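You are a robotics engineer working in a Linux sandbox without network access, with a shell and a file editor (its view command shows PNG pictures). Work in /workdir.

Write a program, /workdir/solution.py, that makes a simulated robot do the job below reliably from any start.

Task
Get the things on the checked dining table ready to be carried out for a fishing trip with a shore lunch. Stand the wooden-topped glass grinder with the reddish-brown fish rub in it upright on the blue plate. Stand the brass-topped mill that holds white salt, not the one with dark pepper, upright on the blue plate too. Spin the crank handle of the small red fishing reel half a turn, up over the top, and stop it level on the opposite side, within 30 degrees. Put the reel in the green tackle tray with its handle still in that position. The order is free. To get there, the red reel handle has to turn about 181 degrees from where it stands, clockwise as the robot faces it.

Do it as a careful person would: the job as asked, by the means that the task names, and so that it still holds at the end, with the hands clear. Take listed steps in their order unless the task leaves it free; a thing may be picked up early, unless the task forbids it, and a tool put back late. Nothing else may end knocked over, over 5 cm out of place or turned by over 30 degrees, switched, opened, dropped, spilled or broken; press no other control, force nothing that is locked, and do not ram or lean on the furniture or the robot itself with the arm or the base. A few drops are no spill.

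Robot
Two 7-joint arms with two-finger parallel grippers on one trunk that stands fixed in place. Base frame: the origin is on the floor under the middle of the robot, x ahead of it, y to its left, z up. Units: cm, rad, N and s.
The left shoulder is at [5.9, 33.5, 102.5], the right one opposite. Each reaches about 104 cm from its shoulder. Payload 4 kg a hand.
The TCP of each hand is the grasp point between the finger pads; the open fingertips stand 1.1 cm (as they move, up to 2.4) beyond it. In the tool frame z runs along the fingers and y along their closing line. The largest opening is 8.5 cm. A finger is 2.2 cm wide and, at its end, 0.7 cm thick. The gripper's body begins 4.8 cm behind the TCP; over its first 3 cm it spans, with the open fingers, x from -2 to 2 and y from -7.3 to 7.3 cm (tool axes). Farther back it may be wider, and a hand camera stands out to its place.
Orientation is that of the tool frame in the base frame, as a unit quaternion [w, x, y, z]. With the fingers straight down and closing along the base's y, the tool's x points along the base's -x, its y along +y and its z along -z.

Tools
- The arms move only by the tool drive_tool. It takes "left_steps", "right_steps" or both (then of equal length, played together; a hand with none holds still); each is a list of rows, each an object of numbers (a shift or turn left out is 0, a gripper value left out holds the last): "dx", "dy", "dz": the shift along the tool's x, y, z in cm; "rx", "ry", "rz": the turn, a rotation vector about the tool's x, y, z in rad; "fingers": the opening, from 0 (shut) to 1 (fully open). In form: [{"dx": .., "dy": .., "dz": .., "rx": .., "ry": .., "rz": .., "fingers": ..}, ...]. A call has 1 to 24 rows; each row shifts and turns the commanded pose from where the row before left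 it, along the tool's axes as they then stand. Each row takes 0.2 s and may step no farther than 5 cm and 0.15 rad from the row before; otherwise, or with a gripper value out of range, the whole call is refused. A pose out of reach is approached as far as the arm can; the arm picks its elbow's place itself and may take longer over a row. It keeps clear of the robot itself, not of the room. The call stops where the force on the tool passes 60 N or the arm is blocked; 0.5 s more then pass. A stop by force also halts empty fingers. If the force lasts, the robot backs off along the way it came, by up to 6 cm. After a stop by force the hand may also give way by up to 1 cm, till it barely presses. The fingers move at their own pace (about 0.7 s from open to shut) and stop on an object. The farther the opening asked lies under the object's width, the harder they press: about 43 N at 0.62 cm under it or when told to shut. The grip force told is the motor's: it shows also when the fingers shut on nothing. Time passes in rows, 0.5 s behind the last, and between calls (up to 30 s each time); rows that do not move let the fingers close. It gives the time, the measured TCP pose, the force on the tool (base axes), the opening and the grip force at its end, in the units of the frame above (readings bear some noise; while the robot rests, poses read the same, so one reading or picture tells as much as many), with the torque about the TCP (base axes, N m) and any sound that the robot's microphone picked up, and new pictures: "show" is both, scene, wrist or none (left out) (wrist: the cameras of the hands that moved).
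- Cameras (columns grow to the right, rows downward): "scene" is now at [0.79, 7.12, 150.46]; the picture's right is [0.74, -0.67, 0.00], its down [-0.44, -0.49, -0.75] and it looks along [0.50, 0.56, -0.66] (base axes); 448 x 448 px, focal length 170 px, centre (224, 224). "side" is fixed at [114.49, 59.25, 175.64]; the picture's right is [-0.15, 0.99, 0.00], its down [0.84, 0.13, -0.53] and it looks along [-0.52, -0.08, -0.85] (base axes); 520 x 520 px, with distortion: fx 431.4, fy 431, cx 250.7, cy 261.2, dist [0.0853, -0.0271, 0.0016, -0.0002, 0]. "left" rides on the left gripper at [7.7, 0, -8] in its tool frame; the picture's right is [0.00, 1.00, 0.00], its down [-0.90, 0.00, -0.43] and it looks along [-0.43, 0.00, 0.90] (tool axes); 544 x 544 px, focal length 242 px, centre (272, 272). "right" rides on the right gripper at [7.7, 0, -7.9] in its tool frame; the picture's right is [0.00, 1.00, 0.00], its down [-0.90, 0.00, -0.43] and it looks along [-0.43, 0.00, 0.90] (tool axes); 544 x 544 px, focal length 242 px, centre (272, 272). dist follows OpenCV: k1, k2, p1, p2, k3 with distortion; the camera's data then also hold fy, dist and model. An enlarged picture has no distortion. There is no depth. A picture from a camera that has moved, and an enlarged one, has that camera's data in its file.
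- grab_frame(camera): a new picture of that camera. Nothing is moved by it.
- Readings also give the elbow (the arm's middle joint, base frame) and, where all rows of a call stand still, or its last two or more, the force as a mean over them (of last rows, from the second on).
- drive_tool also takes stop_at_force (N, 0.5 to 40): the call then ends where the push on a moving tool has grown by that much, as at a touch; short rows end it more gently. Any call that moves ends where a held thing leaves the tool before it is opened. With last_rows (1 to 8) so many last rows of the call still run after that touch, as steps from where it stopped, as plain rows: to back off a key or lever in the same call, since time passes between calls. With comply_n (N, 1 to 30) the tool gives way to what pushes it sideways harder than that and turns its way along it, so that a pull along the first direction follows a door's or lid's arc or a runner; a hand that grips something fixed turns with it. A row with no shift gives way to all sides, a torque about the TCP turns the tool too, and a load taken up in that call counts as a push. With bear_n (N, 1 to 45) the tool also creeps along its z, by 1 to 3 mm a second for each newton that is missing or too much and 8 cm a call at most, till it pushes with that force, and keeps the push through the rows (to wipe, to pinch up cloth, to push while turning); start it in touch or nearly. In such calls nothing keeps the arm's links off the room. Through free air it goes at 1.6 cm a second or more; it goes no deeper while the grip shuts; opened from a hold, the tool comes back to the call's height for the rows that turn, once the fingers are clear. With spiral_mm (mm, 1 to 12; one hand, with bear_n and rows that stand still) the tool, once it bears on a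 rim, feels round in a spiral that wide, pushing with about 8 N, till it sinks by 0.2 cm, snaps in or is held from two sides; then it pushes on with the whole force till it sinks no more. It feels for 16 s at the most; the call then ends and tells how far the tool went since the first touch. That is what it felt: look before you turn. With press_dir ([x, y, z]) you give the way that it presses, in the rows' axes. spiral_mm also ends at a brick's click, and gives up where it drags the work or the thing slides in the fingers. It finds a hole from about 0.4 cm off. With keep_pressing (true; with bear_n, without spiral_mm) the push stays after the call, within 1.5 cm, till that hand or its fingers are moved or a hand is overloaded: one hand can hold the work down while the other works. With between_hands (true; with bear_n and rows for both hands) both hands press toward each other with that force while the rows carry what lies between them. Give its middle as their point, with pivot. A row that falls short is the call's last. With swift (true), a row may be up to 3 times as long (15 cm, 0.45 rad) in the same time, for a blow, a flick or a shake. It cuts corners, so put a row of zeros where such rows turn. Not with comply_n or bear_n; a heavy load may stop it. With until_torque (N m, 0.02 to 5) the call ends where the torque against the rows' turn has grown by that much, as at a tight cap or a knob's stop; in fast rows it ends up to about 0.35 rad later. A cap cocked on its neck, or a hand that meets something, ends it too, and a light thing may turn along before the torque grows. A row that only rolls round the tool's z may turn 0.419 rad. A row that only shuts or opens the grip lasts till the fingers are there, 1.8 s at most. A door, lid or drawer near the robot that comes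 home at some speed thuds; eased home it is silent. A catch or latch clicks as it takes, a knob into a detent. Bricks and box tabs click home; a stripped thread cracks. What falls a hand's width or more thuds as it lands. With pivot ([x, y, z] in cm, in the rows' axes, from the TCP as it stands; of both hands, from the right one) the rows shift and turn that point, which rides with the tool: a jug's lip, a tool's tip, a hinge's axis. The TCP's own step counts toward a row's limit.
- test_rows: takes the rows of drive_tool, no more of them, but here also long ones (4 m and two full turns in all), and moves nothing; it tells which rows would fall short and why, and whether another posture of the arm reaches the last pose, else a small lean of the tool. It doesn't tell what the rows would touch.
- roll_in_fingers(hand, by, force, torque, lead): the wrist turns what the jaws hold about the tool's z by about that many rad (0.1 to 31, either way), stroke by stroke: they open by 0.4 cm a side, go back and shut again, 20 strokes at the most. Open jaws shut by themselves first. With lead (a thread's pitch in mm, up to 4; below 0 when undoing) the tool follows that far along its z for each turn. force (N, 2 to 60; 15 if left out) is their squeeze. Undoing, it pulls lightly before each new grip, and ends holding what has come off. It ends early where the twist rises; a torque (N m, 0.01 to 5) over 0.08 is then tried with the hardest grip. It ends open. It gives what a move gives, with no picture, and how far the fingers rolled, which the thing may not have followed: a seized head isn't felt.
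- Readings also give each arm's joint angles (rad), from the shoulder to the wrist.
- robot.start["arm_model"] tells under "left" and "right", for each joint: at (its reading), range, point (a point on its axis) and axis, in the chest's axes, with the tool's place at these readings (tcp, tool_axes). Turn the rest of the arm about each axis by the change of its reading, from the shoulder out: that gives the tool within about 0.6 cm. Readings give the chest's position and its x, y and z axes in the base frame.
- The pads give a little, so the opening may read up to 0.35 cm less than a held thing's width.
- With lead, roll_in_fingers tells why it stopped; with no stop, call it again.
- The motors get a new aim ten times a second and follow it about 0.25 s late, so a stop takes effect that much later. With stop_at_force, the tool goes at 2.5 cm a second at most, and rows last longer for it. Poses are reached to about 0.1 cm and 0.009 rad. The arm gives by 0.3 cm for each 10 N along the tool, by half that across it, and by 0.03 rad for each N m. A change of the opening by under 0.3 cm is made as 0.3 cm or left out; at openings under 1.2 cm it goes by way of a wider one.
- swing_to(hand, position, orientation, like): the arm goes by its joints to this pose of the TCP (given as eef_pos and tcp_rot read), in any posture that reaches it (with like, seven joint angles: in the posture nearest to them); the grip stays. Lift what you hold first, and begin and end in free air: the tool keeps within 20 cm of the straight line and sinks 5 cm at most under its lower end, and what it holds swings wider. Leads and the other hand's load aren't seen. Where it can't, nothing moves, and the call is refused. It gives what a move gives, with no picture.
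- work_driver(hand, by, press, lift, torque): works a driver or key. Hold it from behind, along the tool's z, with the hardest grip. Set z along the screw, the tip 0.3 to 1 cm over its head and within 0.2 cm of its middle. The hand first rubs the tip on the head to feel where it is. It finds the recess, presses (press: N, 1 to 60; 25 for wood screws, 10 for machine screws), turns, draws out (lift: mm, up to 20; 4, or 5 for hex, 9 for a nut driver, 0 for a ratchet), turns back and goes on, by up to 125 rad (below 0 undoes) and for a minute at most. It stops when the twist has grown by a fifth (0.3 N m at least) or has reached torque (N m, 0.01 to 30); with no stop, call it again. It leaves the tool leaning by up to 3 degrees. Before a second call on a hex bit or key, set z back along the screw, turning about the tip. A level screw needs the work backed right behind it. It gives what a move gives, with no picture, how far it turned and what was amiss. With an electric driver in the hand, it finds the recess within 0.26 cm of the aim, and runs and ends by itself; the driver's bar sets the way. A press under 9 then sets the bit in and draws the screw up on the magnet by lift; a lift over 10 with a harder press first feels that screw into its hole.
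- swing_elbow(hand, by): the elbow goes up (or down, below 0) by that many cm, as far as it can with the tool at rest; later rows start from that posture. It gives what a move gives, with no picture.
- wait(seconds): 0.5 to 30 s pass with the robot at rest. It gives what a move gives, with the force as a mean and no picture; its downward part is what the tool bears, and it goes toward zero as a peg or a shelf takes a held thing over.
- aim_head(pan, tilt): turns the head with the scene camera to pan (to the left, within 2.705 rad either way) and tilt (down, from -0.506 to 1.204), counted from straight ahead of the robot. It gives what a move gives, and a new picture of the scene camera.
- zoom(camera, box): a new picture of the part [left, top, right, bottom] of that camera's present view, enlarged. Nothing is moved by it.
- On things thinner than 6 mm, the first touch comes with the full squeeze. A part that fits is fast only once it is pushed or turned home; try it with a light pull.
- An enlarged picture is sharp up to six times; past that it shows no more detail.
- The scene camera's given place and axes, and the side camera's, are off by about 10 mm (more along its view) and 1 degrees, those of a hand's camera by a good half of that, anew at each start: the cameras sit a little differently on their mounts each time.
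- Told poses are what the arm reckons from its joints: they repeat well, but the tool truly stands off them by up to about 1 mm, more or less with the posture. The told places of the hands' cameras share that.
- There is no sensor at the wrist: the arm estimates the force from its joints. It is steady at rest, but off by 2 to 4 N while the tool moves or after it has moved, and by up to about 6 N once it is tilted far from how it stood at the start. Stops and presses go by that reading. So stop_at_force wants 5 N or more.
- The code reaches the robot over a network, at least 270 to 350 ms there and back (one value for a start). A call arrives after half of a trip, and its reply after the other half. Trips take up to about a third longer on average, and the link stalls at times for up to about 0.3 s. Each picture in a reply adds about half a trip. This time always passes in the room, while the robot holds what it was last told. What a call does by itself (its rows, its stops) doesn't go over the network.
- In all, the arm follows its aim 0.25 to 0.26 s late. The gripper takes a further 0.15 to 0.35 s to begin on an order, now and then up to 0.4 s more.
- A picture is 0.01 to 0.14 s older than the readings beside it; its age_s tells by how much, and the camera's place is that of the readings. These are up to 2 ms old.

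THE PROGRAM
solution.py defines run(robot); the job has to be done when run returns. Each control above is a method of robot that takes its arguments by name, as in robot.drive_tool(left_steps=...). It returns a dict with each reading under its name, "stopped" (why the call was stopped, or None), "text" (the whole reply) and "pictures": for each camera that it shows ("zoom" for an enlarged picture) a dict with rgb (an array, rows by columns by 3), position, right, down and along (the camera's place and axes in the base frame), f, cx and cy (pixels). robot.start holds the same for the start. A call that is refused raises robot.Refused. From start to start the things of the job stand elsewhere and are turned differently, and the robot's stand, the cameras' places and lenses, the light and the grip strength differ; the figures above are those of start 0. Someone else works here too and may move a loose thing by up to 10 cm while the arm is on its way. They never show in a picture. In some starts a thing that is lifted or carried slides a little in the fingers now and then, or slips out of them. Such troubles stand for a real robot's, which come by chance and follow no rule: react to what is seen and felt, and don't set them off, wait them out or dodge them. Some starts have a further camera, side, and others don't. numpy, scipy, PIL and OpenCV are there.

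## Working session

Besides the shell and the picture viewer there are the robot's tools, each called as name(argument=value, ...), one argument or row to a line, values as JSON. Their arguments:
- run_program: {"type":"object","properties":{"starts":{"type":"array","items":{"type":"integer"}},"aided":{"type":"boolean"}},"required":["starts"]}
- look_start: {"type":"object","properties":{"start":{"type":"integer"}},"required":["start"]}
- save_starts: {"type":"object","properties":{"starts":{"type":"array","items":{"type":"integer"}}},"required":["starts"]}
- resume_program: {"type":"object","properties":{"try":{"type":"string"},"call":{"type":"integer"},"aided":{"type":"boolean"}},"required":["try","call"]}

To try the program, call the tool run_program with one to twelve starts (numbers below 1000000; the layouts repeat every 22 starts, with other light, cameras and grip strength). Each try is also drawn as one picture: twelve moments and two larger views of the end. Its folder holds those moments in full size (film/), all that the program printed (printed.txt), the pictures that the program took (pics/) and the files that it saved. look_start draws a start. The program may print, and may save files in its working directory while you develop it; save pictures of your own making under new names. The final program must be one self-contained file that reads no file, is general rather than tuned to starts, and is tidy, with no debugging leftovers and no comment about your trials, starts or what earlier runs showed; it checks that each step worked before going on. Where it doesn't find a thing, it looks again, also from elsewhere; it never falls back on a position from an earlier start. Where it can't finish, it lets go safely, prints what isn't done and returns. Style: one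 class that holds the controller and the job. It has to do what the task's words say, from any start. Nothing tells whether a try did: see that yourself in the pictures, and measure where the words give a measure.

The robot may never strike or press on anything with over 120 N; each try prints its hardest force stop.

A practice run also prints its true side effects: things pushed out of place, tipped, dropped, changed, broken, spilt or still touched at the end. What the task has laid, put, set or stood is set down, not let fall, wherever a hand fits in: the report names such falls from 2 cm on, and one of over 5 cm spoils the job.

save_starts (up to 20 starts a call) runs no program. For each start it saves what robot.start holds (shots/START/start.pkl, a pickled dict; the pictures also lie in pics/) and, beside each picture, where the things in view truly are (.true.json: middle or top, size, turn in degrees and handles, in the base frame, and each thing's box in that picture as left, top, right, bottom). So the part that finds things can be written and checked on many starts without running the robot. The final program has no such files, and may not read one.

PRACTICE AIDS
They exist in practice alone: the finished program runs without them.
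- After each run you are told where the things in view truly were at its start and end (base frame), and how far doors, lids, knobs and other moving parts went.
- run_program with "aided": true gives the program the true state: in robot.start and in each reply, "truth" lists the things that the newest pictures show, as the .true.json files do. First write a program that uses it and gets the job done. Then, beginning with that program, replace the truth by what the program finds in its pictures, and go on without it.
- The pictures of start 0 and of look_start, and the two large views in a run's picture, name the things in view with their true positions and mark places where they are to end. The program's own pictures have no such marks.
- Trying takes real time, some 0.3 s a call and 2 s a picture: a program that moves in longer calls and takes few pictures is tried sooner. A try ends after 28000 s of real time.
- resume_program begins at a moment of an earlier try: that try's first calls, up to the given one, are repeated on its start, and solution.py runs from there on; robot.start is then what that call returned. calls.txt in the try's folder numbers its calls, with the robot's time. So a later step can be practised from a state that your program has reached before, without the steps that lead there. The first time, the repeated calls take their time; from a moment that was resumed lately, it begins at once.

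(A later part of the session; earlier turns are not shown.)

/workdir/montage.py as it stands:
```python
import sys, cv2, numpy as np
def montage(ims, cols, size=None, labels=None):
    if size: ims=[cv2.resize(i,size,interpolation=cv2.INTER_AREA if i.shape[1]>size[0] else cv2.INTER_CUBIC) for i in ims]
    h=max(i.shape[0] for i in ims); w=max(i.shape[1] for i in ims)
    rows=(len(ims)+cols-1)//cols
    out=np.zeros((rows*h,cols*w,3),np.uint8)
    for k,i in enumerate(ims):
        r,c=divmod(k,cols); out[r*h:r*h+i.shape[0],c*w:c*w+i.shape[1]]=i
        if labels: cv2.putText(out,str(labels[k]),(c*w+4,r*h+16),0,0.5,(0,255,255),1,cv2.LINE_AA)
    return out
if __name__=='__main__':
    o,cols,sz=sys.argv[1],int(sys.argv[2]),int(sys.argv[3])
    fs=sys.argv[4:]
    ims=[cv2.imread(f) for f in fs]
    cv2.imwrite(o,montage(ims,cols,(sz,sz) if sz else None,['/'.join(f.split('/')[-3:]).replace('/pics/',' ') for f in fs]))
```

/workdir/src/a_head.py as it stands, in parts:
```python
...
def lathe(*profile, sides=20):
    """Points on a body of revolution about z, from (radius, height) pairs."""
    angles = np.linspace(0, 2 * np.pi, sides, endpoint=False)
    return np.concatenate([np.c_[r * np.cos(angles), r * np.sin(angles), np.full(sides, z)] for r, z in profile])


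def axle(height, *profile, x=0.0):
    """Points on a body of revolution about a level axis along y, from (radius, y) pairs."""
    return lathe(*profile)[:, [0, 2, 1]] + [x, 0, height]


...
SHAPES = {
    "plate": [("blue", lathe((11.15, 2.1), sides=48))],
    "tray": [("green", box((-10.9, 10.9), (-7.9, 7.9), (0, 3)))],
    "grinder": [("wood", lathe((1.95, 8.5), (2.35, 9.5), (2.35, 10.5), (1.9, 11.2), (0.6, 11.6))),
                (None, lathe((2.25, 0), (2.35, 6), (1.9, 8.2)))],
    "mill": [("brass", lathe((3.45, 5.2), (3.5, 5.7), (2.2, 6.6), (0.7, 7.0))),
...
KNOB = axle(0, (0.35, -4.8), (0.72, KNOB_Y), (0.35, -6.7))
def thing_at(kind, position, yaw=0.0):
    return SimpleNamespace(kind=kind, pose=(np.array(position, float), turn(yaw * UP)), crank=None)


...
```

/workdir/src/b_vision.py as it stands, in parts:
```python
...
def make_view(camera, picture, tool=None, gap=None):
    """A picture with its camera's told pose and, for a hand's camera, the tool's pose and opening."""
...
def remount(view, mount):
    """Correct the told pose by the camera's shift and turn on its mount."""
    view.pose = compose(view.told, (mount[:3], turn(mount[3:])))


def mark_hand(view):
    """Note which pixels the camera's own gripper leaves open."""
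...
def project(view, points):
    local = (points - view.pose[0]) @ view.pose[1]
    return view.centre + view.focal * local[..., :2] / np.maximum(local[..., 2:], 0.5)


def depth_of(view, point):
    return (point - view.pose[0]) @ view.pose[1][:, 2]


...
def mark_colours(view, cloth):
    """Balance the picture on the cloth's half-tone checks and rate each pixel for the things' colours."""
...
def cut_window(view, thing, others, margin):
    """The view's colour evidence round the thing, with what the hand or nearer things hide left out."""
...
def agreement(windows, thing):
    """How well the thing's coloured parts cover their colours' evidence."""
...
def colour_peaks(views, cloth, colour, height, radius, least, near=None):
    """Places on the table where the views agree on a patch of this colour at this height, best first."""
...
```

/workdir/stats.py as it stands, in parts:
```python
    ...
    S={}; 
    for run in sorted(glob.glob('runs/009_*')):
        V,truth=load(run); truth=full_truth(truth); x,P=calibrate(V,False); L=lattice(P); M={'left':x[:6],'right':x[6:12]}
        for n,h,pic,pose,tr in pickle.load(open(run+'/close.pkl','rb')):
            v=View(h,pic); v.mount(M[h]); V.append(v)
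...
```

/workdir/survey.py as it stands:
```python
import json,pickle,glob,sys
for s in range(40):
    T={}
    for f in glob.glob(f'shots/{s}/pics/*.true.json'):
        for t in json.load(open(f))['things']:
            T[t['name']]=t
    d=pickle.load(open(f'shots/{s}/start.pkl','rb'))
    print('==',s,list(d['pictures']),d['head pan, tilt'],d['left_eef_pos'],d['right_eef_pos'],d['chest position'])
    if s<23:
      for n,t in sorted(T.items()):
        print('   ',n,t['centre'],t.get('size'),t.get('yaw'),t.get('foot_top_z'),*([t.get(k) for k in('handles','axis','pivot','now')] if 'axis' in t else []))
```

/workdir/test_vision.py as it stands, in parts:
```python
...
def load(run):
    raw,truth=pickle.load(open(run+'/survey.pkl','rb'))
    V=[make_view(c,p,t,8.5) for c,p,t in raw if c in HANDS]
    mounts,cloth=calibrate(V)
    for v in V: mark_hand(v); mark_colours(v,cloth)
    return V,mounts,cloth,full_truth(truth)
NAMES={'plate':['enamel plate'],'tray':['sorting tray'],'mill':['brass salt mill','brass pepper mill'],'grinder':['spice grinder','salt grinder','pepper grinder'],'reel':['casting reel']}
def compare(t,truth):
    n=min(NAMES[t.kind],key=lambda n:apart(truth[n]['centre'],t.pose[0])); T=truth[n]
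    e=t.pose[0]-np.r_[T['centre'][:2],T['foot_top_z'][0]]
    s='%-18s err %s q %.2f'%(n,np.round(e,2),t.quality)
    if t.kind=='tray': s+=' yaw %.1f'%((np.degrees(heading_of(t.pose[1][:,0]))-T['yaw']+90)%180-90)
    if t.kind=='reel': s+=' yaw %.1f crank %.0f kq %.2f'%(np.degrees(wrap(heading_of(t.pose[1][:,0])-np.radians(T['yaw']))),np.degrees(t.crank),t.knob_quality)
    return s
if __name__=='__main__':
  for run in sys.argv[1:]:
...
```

View /workdir/start0/pics/000_side.png

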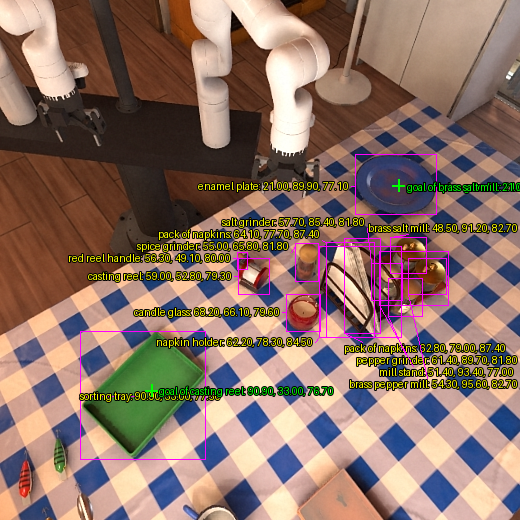

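```bash
cd /workdir && python survey.py 2>/dev/null | head -50; ls runs; python test_vision.py runs/009_start38 runs/009_start29 runs/009_start32 runs/009_start33 runs/009_start36 runs/009_start41
```

```text
== 0 ['scene', 'right', 'left', 'side'] [0.84, 0.717] [48.02, 57.86, 100.34] [37.16, 5.98, 98.32] [0.03, 0.0, 102.48]
    brass pepper mill [54.3, 95.6, 82.7] [7.0, 7.0, 9.5] 37.0 [78.0, 87.5]
    brass salt mill [48.5, 91.2, 82.7] [7.0, 7.0, 9.5] 37.0 [78.0, 87.5]
    candle glass [68.2, 66.1, 79.6] [7.9, 7.9, 7.2] 45.0 [76.0, 83.2]
    casting reel [59.0, 52.8, 79.3] [6.6, 5.6, 6.7] -26.0 [76.0, 82.7]
    enamel plate [21.0, 89.9, 77.1] [23.0, 23.0, 2.2] -137.0 [76.0, 78.2]
    mill stand [51.4, 93.4, 77.0] [15.0, 10.0, 2.0] 37.0 [76.0, 78.0]
    napkin holder [62.2, 78.3, 84.5] [15.9, 8.8, 16.9] 42.0 [76.0, 92.9]
    pack of napkins [62.8, 79.0, 87.4] [18.0, 1.3, 18.8] 42.0 [78.0, 96.8]
    pepper grinder [61.4, 89.7, 81.8] [4.8, 4.8, 11.7] 65.0 [76.0, 87.7]
    red reel handle [56.3, 49.1, 80.0] None None None [[54.2, 48.4, 79.9]] [0.44, 0.9, 0.0] [57.7, 50.2, 80.0] 88.9
    salt grinder [57.7, 85.4, 81.8] [4.8, 4.8, 11.7] 65.0 [76.0, 87.7]
    sorting tray [90.9, 33.0, 77.5] [22.0, 16.0, 3.0] -31.0 [76.0, 79.0]
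    spice grinder [55.0, 65.8, 81.8] [4.8, 4.8, 11.7] 151.0 [76.0, 87.7]
== 1 ['scene', 'right', 'left', 'side'] [0.169, 0.888] [51.41, 17.54, 100.9] [42.41, -17.76, 111.03] [0.02, -0.01, 102.5]
    brass salt mill [95.0, 26.3, 82.7] [7.0, 7.0, 9.5] -8.0 [78.0, 87.5]
    casting reel [92.1, -16.0, 79.3] [6.6, 5.6, 6.7] -11.0 [76.0, 82.7]
    enamel plate [66.7, 39.9, 77.1] [23.0, 23.0, 2.2] -143.0 [76.0, 78.2]
    red reel handle [90.4, -20.2, 80.0] None None None [[88.6, -21.4, 79.9]] [0.19, 0.98, 0.0] [91.6, -18.8, 80.0] 88.9
    sorting tray [72.6, -29.7, 77.5] [22.0, 16.0, 3.0] 5.0 [76.0, 79.0]
    spice grinder [81.4, 4.4, 81.8] [4.8, 4.8, 11.7] 12.0 [76.0, 87.7]
== 2 ['scene', 'right', 'left', 'side'] [0.11, 0.737] [49.58, 38.45, 100.57] [52.22, -14.95, 103.04] [0.0, 0.0, 102.49]
    brass salt mill [98.8, 34.3, 82.7] [7.0, 7.0, 9.5] -8.0 [78.0, 87.5]
    casting reel [70.0, 0.9, 79.3] [6.6, 5.6, 6.7] 128.0 [76.0, 82.7]
    enamel plate [81.1, 44.6, 77.1] [23.0, 23.0, 2.2] 179.0 [76.0, 78.2]
    red reel handle [74.0, 3.0, 80.0] None None None [[76.2, 2.7, 79.9]] [-0.78, -0.62, 0.0] [72.2, 2.7, 80.0] 88.9
    sorting tray [73.5, -30.7, 77.5] [22.0, 16.0, 3.0] -78.0 [76.0, 79.0]
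    spice grinder [74.1, 14.5, 81.8] [4.8, 4.8, 11.7] -21.0 [76.0, 87.7]
== 3 ['scene', 'right', 'left', 'side'] [-0.042, 0.82] [42.61, 17.27, 110.62] [41.62, -19.55, 107.59] [0.01, 0.02, 102.49]
    brass salt mill [98.8, 13.5, 82.7] [7.0, 7.0, 9.5] -8.0 [78.0, 87.5]
    casting reel [66.8, -16.8, 79.3] [6.6, 5.6, 6.7] -21.0 [76.0, 82.7]
    enamel plate [66.0, 12.4, 77.1] [23.0, 23.0, 2.2] -77.0 [76.0, 78.2]
    red reel handle [64.4, -20.6, 80.0] None None None [[62.4, -21.5, 79.9]] [0.36, 0.93, 0.0] [65.8, -19.5, 80.0] 88.9
    sorting tray [96.1, -42.2, 77.5] [22.0, 16.0, 3.0] 121.0 [76.0, 79.0]
    spice grinder [100.4, 24.3, 81.8] [4.8, 4.8, 11.7] 98.0 [76.0, 87.7]
== 4 ['scene', 'right', 'left', 'side'] [1.044, 0.742] [6.6, 67.98, 105.88] [37.03, 6.79, 106.26] [-0.0, -0.0, 102.48]
    brass salt mill [45.7, 101.2, 82.7] [7.0, 7.0, 9.5] 37.0 [78.0, 87.5]
    casting reel [52.2, 60.2, 79.3] [6.6, 5.6, 6.7] 143.0 [76.0, 82.7]
    enamel plate [31.8, 83.3, 77.1] [23.0, 23.0, 2.2] 130.0 [76.0, 78.2]
    red reel handle [55.5, 63.3, 80.0] None None None [[57.7, 63.6, 79.9]] [-0.6, -0.8, 0.0] [53.9, 62.5, 80.0] 88.9
    sorting tray [82.2, 63.0, 77.5] [22.0, 16.0, 3.0] -77.0 [76.0, 79.0]
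    spice grinder [25.8, 106.4, 81.8] [4.8, 4.8, 11.7] -66.0 [76.0, 87.7]
== 5 ['scene', 'right', 'left', 'side'] [0.154, 0.752] [49.19, 23.13, 105.31] [42.92, -16.69, 109.83] [0.02, -0.0, 102.48]
    brass salt mill [98.8, 26.4, 82.7] [7.0, 7.0, 9.5] -8.0 [78.0, 87.5]
    casting reel [83.0, -11.3, 79.3] [6.6, 5.6, 6.7] -5.0 [76.0, 82.7]
    enamel plate [66.5, 41.4, 77.1] [23.0, 23.0, 2.2] -66.0 [76.0, 78.2]
    red reel handle [81.8, -15.6, 80.0] None None None [[80.1, -17.0, 79.9]] [0.09, 1.0, 0.0] [82.8, -14.1, 80.0] 88.9
    sorting tray [73.2, -28.4, 77.5] [22.0, 16.0, 3.0] -6.0 [76.0, 79.0]
    spice grinder [84.9, 8.2, 81.8] [4.8, 4.8, 11.7] -38.0 [76.0, 87.7]
== 6 ['scene', 'right', 'left', 'side'] [0.089, 0.791] [52.3, 27.71, 101.91] [44.1, -13.06, 106.2] [0.02, 0.01, 102.49]
003_start2
004_start18
005_start18
006_start0
006_start1
006_start3
006_start4
007_start8
008_start8
009_start22
009_start27
009_start29
009_start32
009_start33
009_start36
009_start38
009_start41
runs/009_start38 75.98 2.4
   enamel plate       err [ 0.01  0.21 -0.02] q 0.47
   sorting tray       err [ 0.06  0.1  -0.02] q 0.90 yaw -0.1
   brass pepper mill  err [-0.11 -0.09 -0.45] q 0.74 n 1688 r [0.02 0.08 0.16 0.26] l [-1.57 -1.35 -1.15]
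   brass salt mill    err [ 0.2  -0.17 -0.33] q 0.62 n 3264 r [-0.03  0.01  0.05  0.11] l [-0.87 -0.72 -0.57]
   spice grinder      err [ 0.07 -0.3   0.11] q 0.76 n 3433 r [0.18 0.28 0.35 0.4 ] l [-1.2  -1.04 -0.89]
   pepper grinder     err [-0.2  -0.02 -0.02] q 0.57 n 1930 r [-0.11  0.09  0.16  0.23] l [-1.41 -0.97  0.01]
   salt grinder       err [ 0.27 -0.25 -0.02] q 0.39 n 3685 r [-0.05 -0.01  0.07  0.1 ] l [-0.99 -0.61 -0.22]
   6.6
runs/009_start29 75.94 2.0
   enamel plate       err [-0.03  0.24 -0.06] q 0.50
   sorting tray       err [-0.02  0.13 -0.06] q 0.90 yaw -0.7
   brass pepper mill  err [ 0.05 -0.06 -0.56] q 0.73 n 2433 r [0.01 0.09 0.17 0.26] l [-1.5  -1.26 -0.86]
   brass salt mill    err [ 0.45 -0.11 -0.4 ] q 0.60 n 3402 r [-0.03  0.02  0.06  0.12] l [-0.91 -0.77 -0.59]
   spice grinder      err [ 0.31 -0.01 -0.21] q 0.75 n 3187 r [0.01 0.2  0.3  0.37] l [-1.11 -0.95 -0.63]
   pepper grinder     err [-0.11  0.01 -0.06] q 0.50 n 3564 r [-0.05  0.09  0.17  0.22] l [-1.12 -0.81 -0.16]
   5.6
runs/009_start32 76.01 1.8
   enamel plate       err [-0.05  0.04  0.01] q 0.66
   sorting tray       err [0.2  0.1  0.01] q 0.91 yaw -0.2
   brass pepper mill  err [ 0.12 -0.04 -0.49] q 0.72 n 1756 r [-0.02  0.02  0.08  0.15] l [-1.47 -1.27 -1.03]
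   brass salt mill    err [ 0.39 -0.07 -0.4 ] q 0.56 n 3637 r [-0.04  0.01  0.05  0.13] l [-0.86 -0.7  -0.51]
   spice grinder      err [ 0.34 -0.11 -0.06] q 0.75 n 3343 r [0.04 0.2  0.3  0.37] l [-1.02 -0.86 -0.64]
   pepper grinder     err [-0.08 -0.02 -0.09] q 0.53 n 1704 r [-0.14  0.06  0.14  0.22] l [-1.19 -0.75  0.2 ]
   salt grinder       err [ 0.64  0.12 -0.37] q 0.42 n 3261 r [-0.06 -0.01  0.07  0.18] l [-1.03 -0.74 -0.39]
   casting reel       err [0.19 0.07 0.01] q 0.74 yaw 0.5 crank 6 kq 0.43
   5.9
runs/009_start33 75.94 1.3
   enamel plate       err [-0.17 -0.11 -0.06] q 0.51
   sorting tray       err [ 0.01 -0.06 -0.06] q 0.88 yaw 1.2
   brass pepper mill  err [ 0.    0.08 -0.37] q 0.70 n 1878 r [-0.02  0.03  0.08  0.16] l [-1.5  -1.28 -1.09]
   brass salt mill    err [ 0.17 -0.05 -0.18] q 0.60 n 3879 r [-0.04  0.02  0.06  0.12] l [-0.9  -0.71 -0.55]
   spice grinder      err [ 0.27 -0.07  0.01] q 0.72 n 3281 r [0.18 0.26 0.34 0.39] l [-1.19 -1.03 -0.91]
   pepper grinder     err [-0.03 -0.06 -0.06] q 0.53 n 1889 r [-0.21 -0.05  0.11  0.17] l [-1.12 -0.12  0.13]
   salt grinder       err [ 0.17 -0.35  0.07] q 0.32 n 3284 r [-0.05  0.02  0.06  0.1 ] l [-0.99 -0.77 -0.51]
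   casting reel       err [ 0.1   0.01 -0.43] q 0.62 yaw -1.0 crank 10 kq 0.50
   5.0
runs/009_start36 76.01 1.5
   enamel plate       err [-0.06 -0.09  0.01] q 0.41
   sorting tray       err [0.   0.14 0.01] q 0.92 yaw -0.1
   brass pepper mill  err [ 0.18  0.   -0.49] q 0.73 n 1602 r [0.01 0.08 0.17 0.29] l [-1.51 -1.31 -1.1 ]
   brass salt mill    err [ 0.45 -0.11 -0.37] q 0.60 n 3322 r [-0.03  0.02  0.05  0.11] l [-0.8  -0.66 -0.53]
   spice grinder      err [ 0.28 -0.11  0.07] q 0.76 n 3317 r [0.   0.1  0.23 0.32] l [-1.18 -0.85 -0.32]
   pepper grinder     err [-0.05 -0.21  0.01] q 0.58 n 1926 r [-0.12  0.09  0.15  0.24] l [-1.32 -0.88  0.08]
   salt grinder       err [ 0.67 -0.04 -0.18] q 0.39 n 3687 r [-0.04 -0.01  0.06  0.09] l [-0.95 -0.58 -0.2 ]
   casting reel       err [0.   0.11 0.01] q 0.69 yaw -0.3 crank -3 kq 0.48
   4.7
runs/009_start41 75.99 1.5
   enamel plate       err [-0.1  -0.05 -0.01] q 0.42
   sorting tray       err [-0.09 -0.09 -0.01] q 0.92 yaw 0.2
   brass pepper mill  err [-0.03 -0.18 -0.48] q 0.72 n 1719 r [-0.01  0.04  0.1   0.18] l [-1.43 -1.23 -1.04]
   brass salt mill    err [ 0.39 -0.12 -0.32] q 0.57 n 3631 r [-0.02  0.03  0.06  0.12] l [-0.86 -0.69 -0.56]
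   spice grinder      err [ 0.16  0.06 -0.01] q 0.74 n 3281 r [0.02 0.16 0.28 0.35] l [-1.21 -0.94 -0.37]
   pepper grinder     err [ 0.01 -0.19 -0.14] q 0.58 n 2010 r [-0.17  0.07  0.16  0.25] l [-1.3  -0.87  0.09]
   salt grinder       err [ 0.49 -0.2   0.02] q 0.30 n 3617 r [-0.04  0.    0.07  0.19] l [-1.04 -0.74 -0.42]
   casting reel       err [ 0.01  0.   -0.14] q 0.72 yaw -0.0 crank -3 kq 0.39
   5.3
```

```bash
cd /workdir && cat > dbg1.py <<'E'
from test_vision import *
for run in ['runs/009_start38','runs/009_start29']:
    V,mounts,cloth,truth=load(run)
    T=truth['casting reel']; print(T['centre'],T['yaw'])
    print(colour_peaks(V,cloth,'red',4.0,3.0,0.05), cloth.low,cloth.high)
    ims=[]
    c=np.array(T['centre'])
    for v in V:
        u=project(v,c); r=int(9*v.focal/depth_of(v,c))
        if 0<u[0]<544 and 0<u[1]<544:
            im=cv2.getRectSubPix(v.rgb,(2*r,2*r),tuple(u)); m=cv2.getRectSubPix((255*v.colours['red']*v.open).astype(np.uint8),(2*r,2*r),tuple(u))
            ims+=[im[...,::-1],cv2.cvtColor(m,cv2.COLOR_GRAY2BGR)]
    cv2.imwrite('v/d_%s.png'%run[-2:],montage(ims,6,(180,180)))
E
python dbg1.py; python montage.py v/d.png 1 0 v/d_38.png v/d_29.png
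```

```text
[64.1, -6.3, 79.3] 134.0
[array([ 93.5       , -18.        ,  75.98445299]), array([ 98.        , -22.        ,  75.98445299]), array([120.5       , -70.5       ,  75.98445299]), array([65.5       , -4.5       , 75.98445299]), array([61.5       , -9.        , 75.98445299])] [-5.25 -7.25] [2.25 5.25]
[68.5, -33.8, 79.3] -103.0
[array([ 93.5       , -21.5       ,  75.94191683]), array([ 98.5       , -25.        ,  75.94191683]), array([121.        , -70.5       ,  75.94191683]), array([ 65.5       , -33.        ,  75.94191683]), array([94.        , 12.5       , 75.94191683])] [-5.25 -7.25] [2.25 5.25]
```

View /workdir/v/d.png

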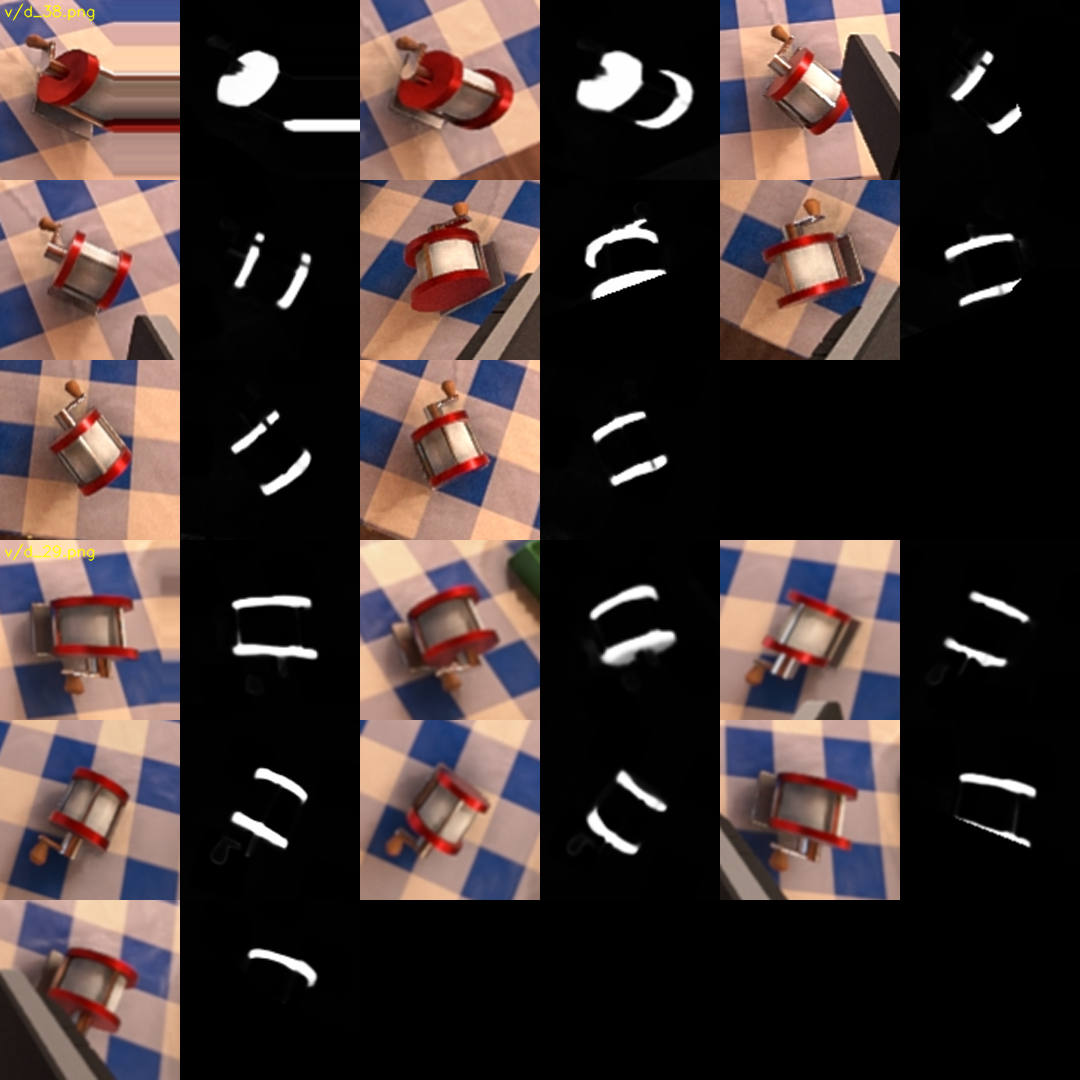

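```bash
cd /workdir && cat > tune.py <<'E'
from test_vision import *
from scipy.optimize import minimize
import os
def load_all(run):
    V,mounts,cloth,truth=load(run); C=[]
    for n,h,pic,pose,tr in pickle.load(open(run+'/close.pkl','rb')):
        v=make_view(h,pic,pose,8.5); remount(v,mounts[h]); mark_hand(v); mark_colours(v,cloth); v.name=n; C.append(v)
    return V,C,cloth,truth
def true_thing(kind,T):
    t=thing_at(kind,np.r_[T['centre'][:2],T['foot_top_z'][0]],np.radians(T['yaw']))
    if kind=='reel': t.crank=-0.02
    return t
if __name__=='__main__':
    D=[load_all(r) for r in sorted(glob.glob('runs/009_*'))]
    def setup(kind,name,margin=1.2):
        S=[]
        for V,C,cloth,truth in D:
            t=true_thing(kind,truth[name]); others=[true_thing(k,truth[n]) for k in('mill','grinder') for n in NAMES[k] if n!=name]
            vs=[v for v in C if v.name==name]+sorted(V,key=lambda v:np.linalg.norm(v.pose[0]-t.pose[0]))[:4]
            S.append((t,[w for v in vs if (w:=cut_window(v,t,others,margin))]))
        return S
    def fit(S,make,x0):
        x=np.array(x0,float)
        def f(x):
            make(x); return sum(agreement(w,t) for t,w in S)
        b=f(x)
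        for step in(.2,.1,.05,.025):
            for it in range(8):
                b0=b
                for i in range(len(x)):
                    for s in(step,-step):
                        y=x.copy(); y[i]+=s; v=f(y)
                        if v>b: x,b=y,v
                if b==b0: break
        print(np.round(x,2),round(b),round(f(np.array(x0,float)))); make(x)
    def mk_reel(x):
        global KNOB
        SHAPES['reel']=[("red",axle(x[0],(x[1],-x[2]),(x[1],-x[3]))),("red",axle(x[0],(x[1],x[3]),(x[1],x[2]))),(None,axle(x[0],(x[4],-x[3]),(x[4],x[3]))),(None,axle(4,(x[5],-4.7),(x[5],-x[2])))]
    fit(setup('reel','casting reel'),mk_reel,[3.75,2.98,2.8,1.9,2.35,.85])
    def mk_mill(x):
        SHAPES['mill']=[("brass",lathe((x[0],x[1]),(x[2],x[3]),(x[4],x[5]),(0.7,x[6]))),(None,lathe((3.3,0),(3.2,5.1)))]
    fit(setup('mill','brass salt mill'),mk_mill,[3.45,5.2,3.5,5.7,2.2,6.6,7.0])
    def mk_gr(x):
        SHAPES['grinder']=[("wood",lathe((x[0],x[1]),(x[2],9.5),(x[3],10.5),(x[4],11.2),(0.6,x[5]))),(None,lathe((2.25,0),(2.35,6),(1.9,8.2)))]
    fit(setup('grinder','spice grinder'),mk_gr,[1.95,8.5,2.35,2.35,1.9,11.6])
    import test_vision as tv
    def mk_knob(x):
        tv.KNOB=axle(x[0],(x[1],x[2]),(x[3],x[4]),(x[5],x[6]),x=x[7])
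    fit(setup('reel','casting reel'),mk_knob,[0,.35,-4.8,.72,-6.1,.35,-6.7,0])
E
time python tune.py
```

```text
[3.78 2.9  2.7  1.95 2.33 0.77] 54993 52076
[3.3  5.08 3.47 5.48 1.95 6.6  7.  ] 56070 54611
[ 1.68  8.68  2.07  2.15  2.08 11.6 ] 47352 40540
[ 0.1  -0.28 -4.77  0.62 -6.15 -0.2  -6.42 -0.05] 57211 56097
real	0m32.787s
user	0m32.300s
sys	0m4.104s
```

```bash
cd /workdir && grep -rh -i -E "fall short|all rows|reach" runs/*/printed.txt | cut -c1-420 | sort | uniq -c | sort -rn | awk 'NR<=4 || NR%12==0' | head -14; ls runs/009_start22; head -c 1200 runs/009_start22/calls.txt; python - <<'E'
import json,numpy as np,glob
SH={'L':np.array([5.9,33.5]),'R':np.array([5.9,-33.5])}
for s in range(22):
    T={}
    for f in glob.glob(f'shots/{s}/pics/*.true.json'):
        for t in json.load(open(f))['things']: T[t['name']]=t
    o='%2d'%s
    for n in('casting reel','sorting tray','enamel plate','spice grinder','brass salt mill'):
        if n not in T: o+=' | -'; continue
        c=np.array(T[n]['centre'][:2]); h=min(SH,key=lambda h:np.linalg.norm(c-SH[h])); d=c-SH[h]
        o+=' | %s %s%3.0f'%(n.split()[-1],h,np.linalg.norm(d))
        if n=='casting reel': o+=' rel %4.0f'%((T[n]['yaw']-np.degrees(np.arctan2(d[1],d[0]))+180)%360-180)
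    print(o)
E
```

```text
      1 turned 182.9 [63.13, -9.03, 89.93] [0.012, 1.419, -1.894, 0.981, -1.524, -1.92, 3.056] [-0.3, -1.8, -1.0] 8.5 ['right hand out of reach, approached as far as the arm can: row 11 (row 11: joint 7 at its end (1 is at the shoulder); short by 0.0 cm and 0.122 rad)', "right joints allow a turn about the tool's z of: [6.109, 0.0]"]
      1 ry moved 183.9 [63.12, -8.99, 89.98] [0.012, 1.417, -1.892, 0.979, -1.525, -1.92, 3.054] [-0.3, -1.8, -0.9] 8.5 ['right hand out of reach, approached as far as the arm can: row 1 (row 1: joint 7 at its end (1 is at the shoulder); short by 2.2 cm and 0.122 rad)', "right joints allow a turn about the tool's z of: [6.109, 0.0]"]
      1 right hand out of reach, approached as far as the arm can: row 10 (row 10: joint 4 at its end (1 is at the shoulder); short by 0.3 cm and 0.07 rad)
      1 left hand would fall short: row 1 (row 1: joint 4 at its end (1 is at the shoulder); short by 29.3 cm and 0.0 rad; no clear posture reaches the last pose from here)
calls.txt
close.pkl
film
film.png
pics
printed.txt
solution.py
survey.pkl
1 1.4 s drive_tool
2 2.9 s drive_tool
3 13.6 s swing_to
4 19.1 s swing_to
5 19.4 s grab_frame
6 21.4 s drive_tool
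7 21.8 s grab_frame
8 24.1 s drive_tool
9 24.4 s grab_frame
10 27.8 s drive_tool
11 28.2 s grab_frame
12 30.6 s drive_tool
13 30.9 s grab_frame
14 34.0 s drive_tool
15 34.3 s grab_frame
16 36.5 s drive_tool
17 36.9 s grab_frame
18 39.2 s drive_tool
19 39.6 s grab_frame
20 42.0 s drive_tool
21 42.4 s grab_frame
22 44.2 s drive_tool
23 44.5 s grab_frame
24 48.4 s drive_tool
25 50.9 s drive_tool
26 52.1 s drive_tool
27 52.5 s grab_frame
28 58.1 s drive_tool
29 58.4 s grab_frame
30 60.8 s drive_tool
31 62.6 s drive_tool
32 64.0 s drive_tool
33 64.4 s grab_frame
34 65.9 s drive_tool
35 66.2 s grab_frame
36 67.5 s drive_tool
37 68.5 s drive_tool
38 69.6 s drive_tool
39 70.0 s grab_frame
40 71.2 s drive_tool
41 74.6 s drive_tool
42 79.3 s drive_tool
43 79.7 s grab_frame
44 81.7 s drive_tool
45 82.0 s grab_frame
46 84.2 s drive_tool
47 84.6 s grab_frame
48 86.7 s drive_tool
49 89.7 s drive_tool
50 91.3 s drive_tool
51 91.7 s grab_frame
52 94.1 s drive_tool
 0 | reel L 56 rel  -46 | tray L 85 | plate L 58 | grinder L 59 | mill L 72
 1 | reel R 88 rel  -22 | tray R 67 | plate L 61 | grinder L 81 | mill L 89
 2 | reel L 72 rel  155 | tray R 68 | plate L 76 | grinder L 71 | mill L 93
 3 | reel R 63 rel  -36 | tray R 91 | plate L 64 | grinder L 95 | mill L 95
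 4 | reel L 53 rel  113 | tray L 82 | plate L 56 | grinder L 76 | mill L 79
 5 | reel R 80 rel  -21 | tray R 67 | plate L 61 | grinder L 83 | mill L 93
 6 | reel L 69 rel   69 | tray R 84 | plate L 68 | grinder L 77 | mill L 93
 7 | reel R 63 rel -103 | tray R 67 | plate L 61 | grinder L 78 | mill L 96
 8 | reel R 62 rel -128 | tray R 68 | plate L 70 | grinder L 70 | mill L 94
 9 | reel R 81 rel  120 | tray R 79 | plate L 66 | grinder L 69 | mill L 86
10 | reel R 52 rel   83 | tray R 88 | plate L 63 | grinder L 82 | mill L 93
11 | reel R 82 rel  -78 | tray R 90 | plate L 73 | grinder L 84 | mill L 93
12 | reel R 58 rel   58 | tray R 89 | plate L 72 | grinder L 73 | mill L 93
13 | reel R 88 rel    3 | tray R 64 | plate L 60 | grinder L 76 | mill L 93
14 | reel R 82 rel   63 | tray R 66 | plate L 64 | grinder L 80 | mill L 94
15 | reel R 77 rel  106 | tray R 61 | plate L 65 | grinder L 76 | mill L 95
16 | reel R 64 rel  109 | tray R 87 | plate L 60 | grinder L 85 | mill L 95
17 | reel R 68 rel  -51 | tray R 85 | plate L 64 | grinder L 79 | mill L 93
18 | reel R 63 rel   62 | tray R 83 | plate L 64 | grinder L 71 | mill L 93
19 | reel R 56 rel  169 | tray R 63 | plate L 66 | grinder R 80 | mill L 94
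20 | reel R 73 rel   77 | tray R 61 | plate L 71 | grinder L 85 | mill L 95
21 | reel R 61 rel  155 | tray R 71 | plate L 73 | grinder L 77 | mill L 93
```

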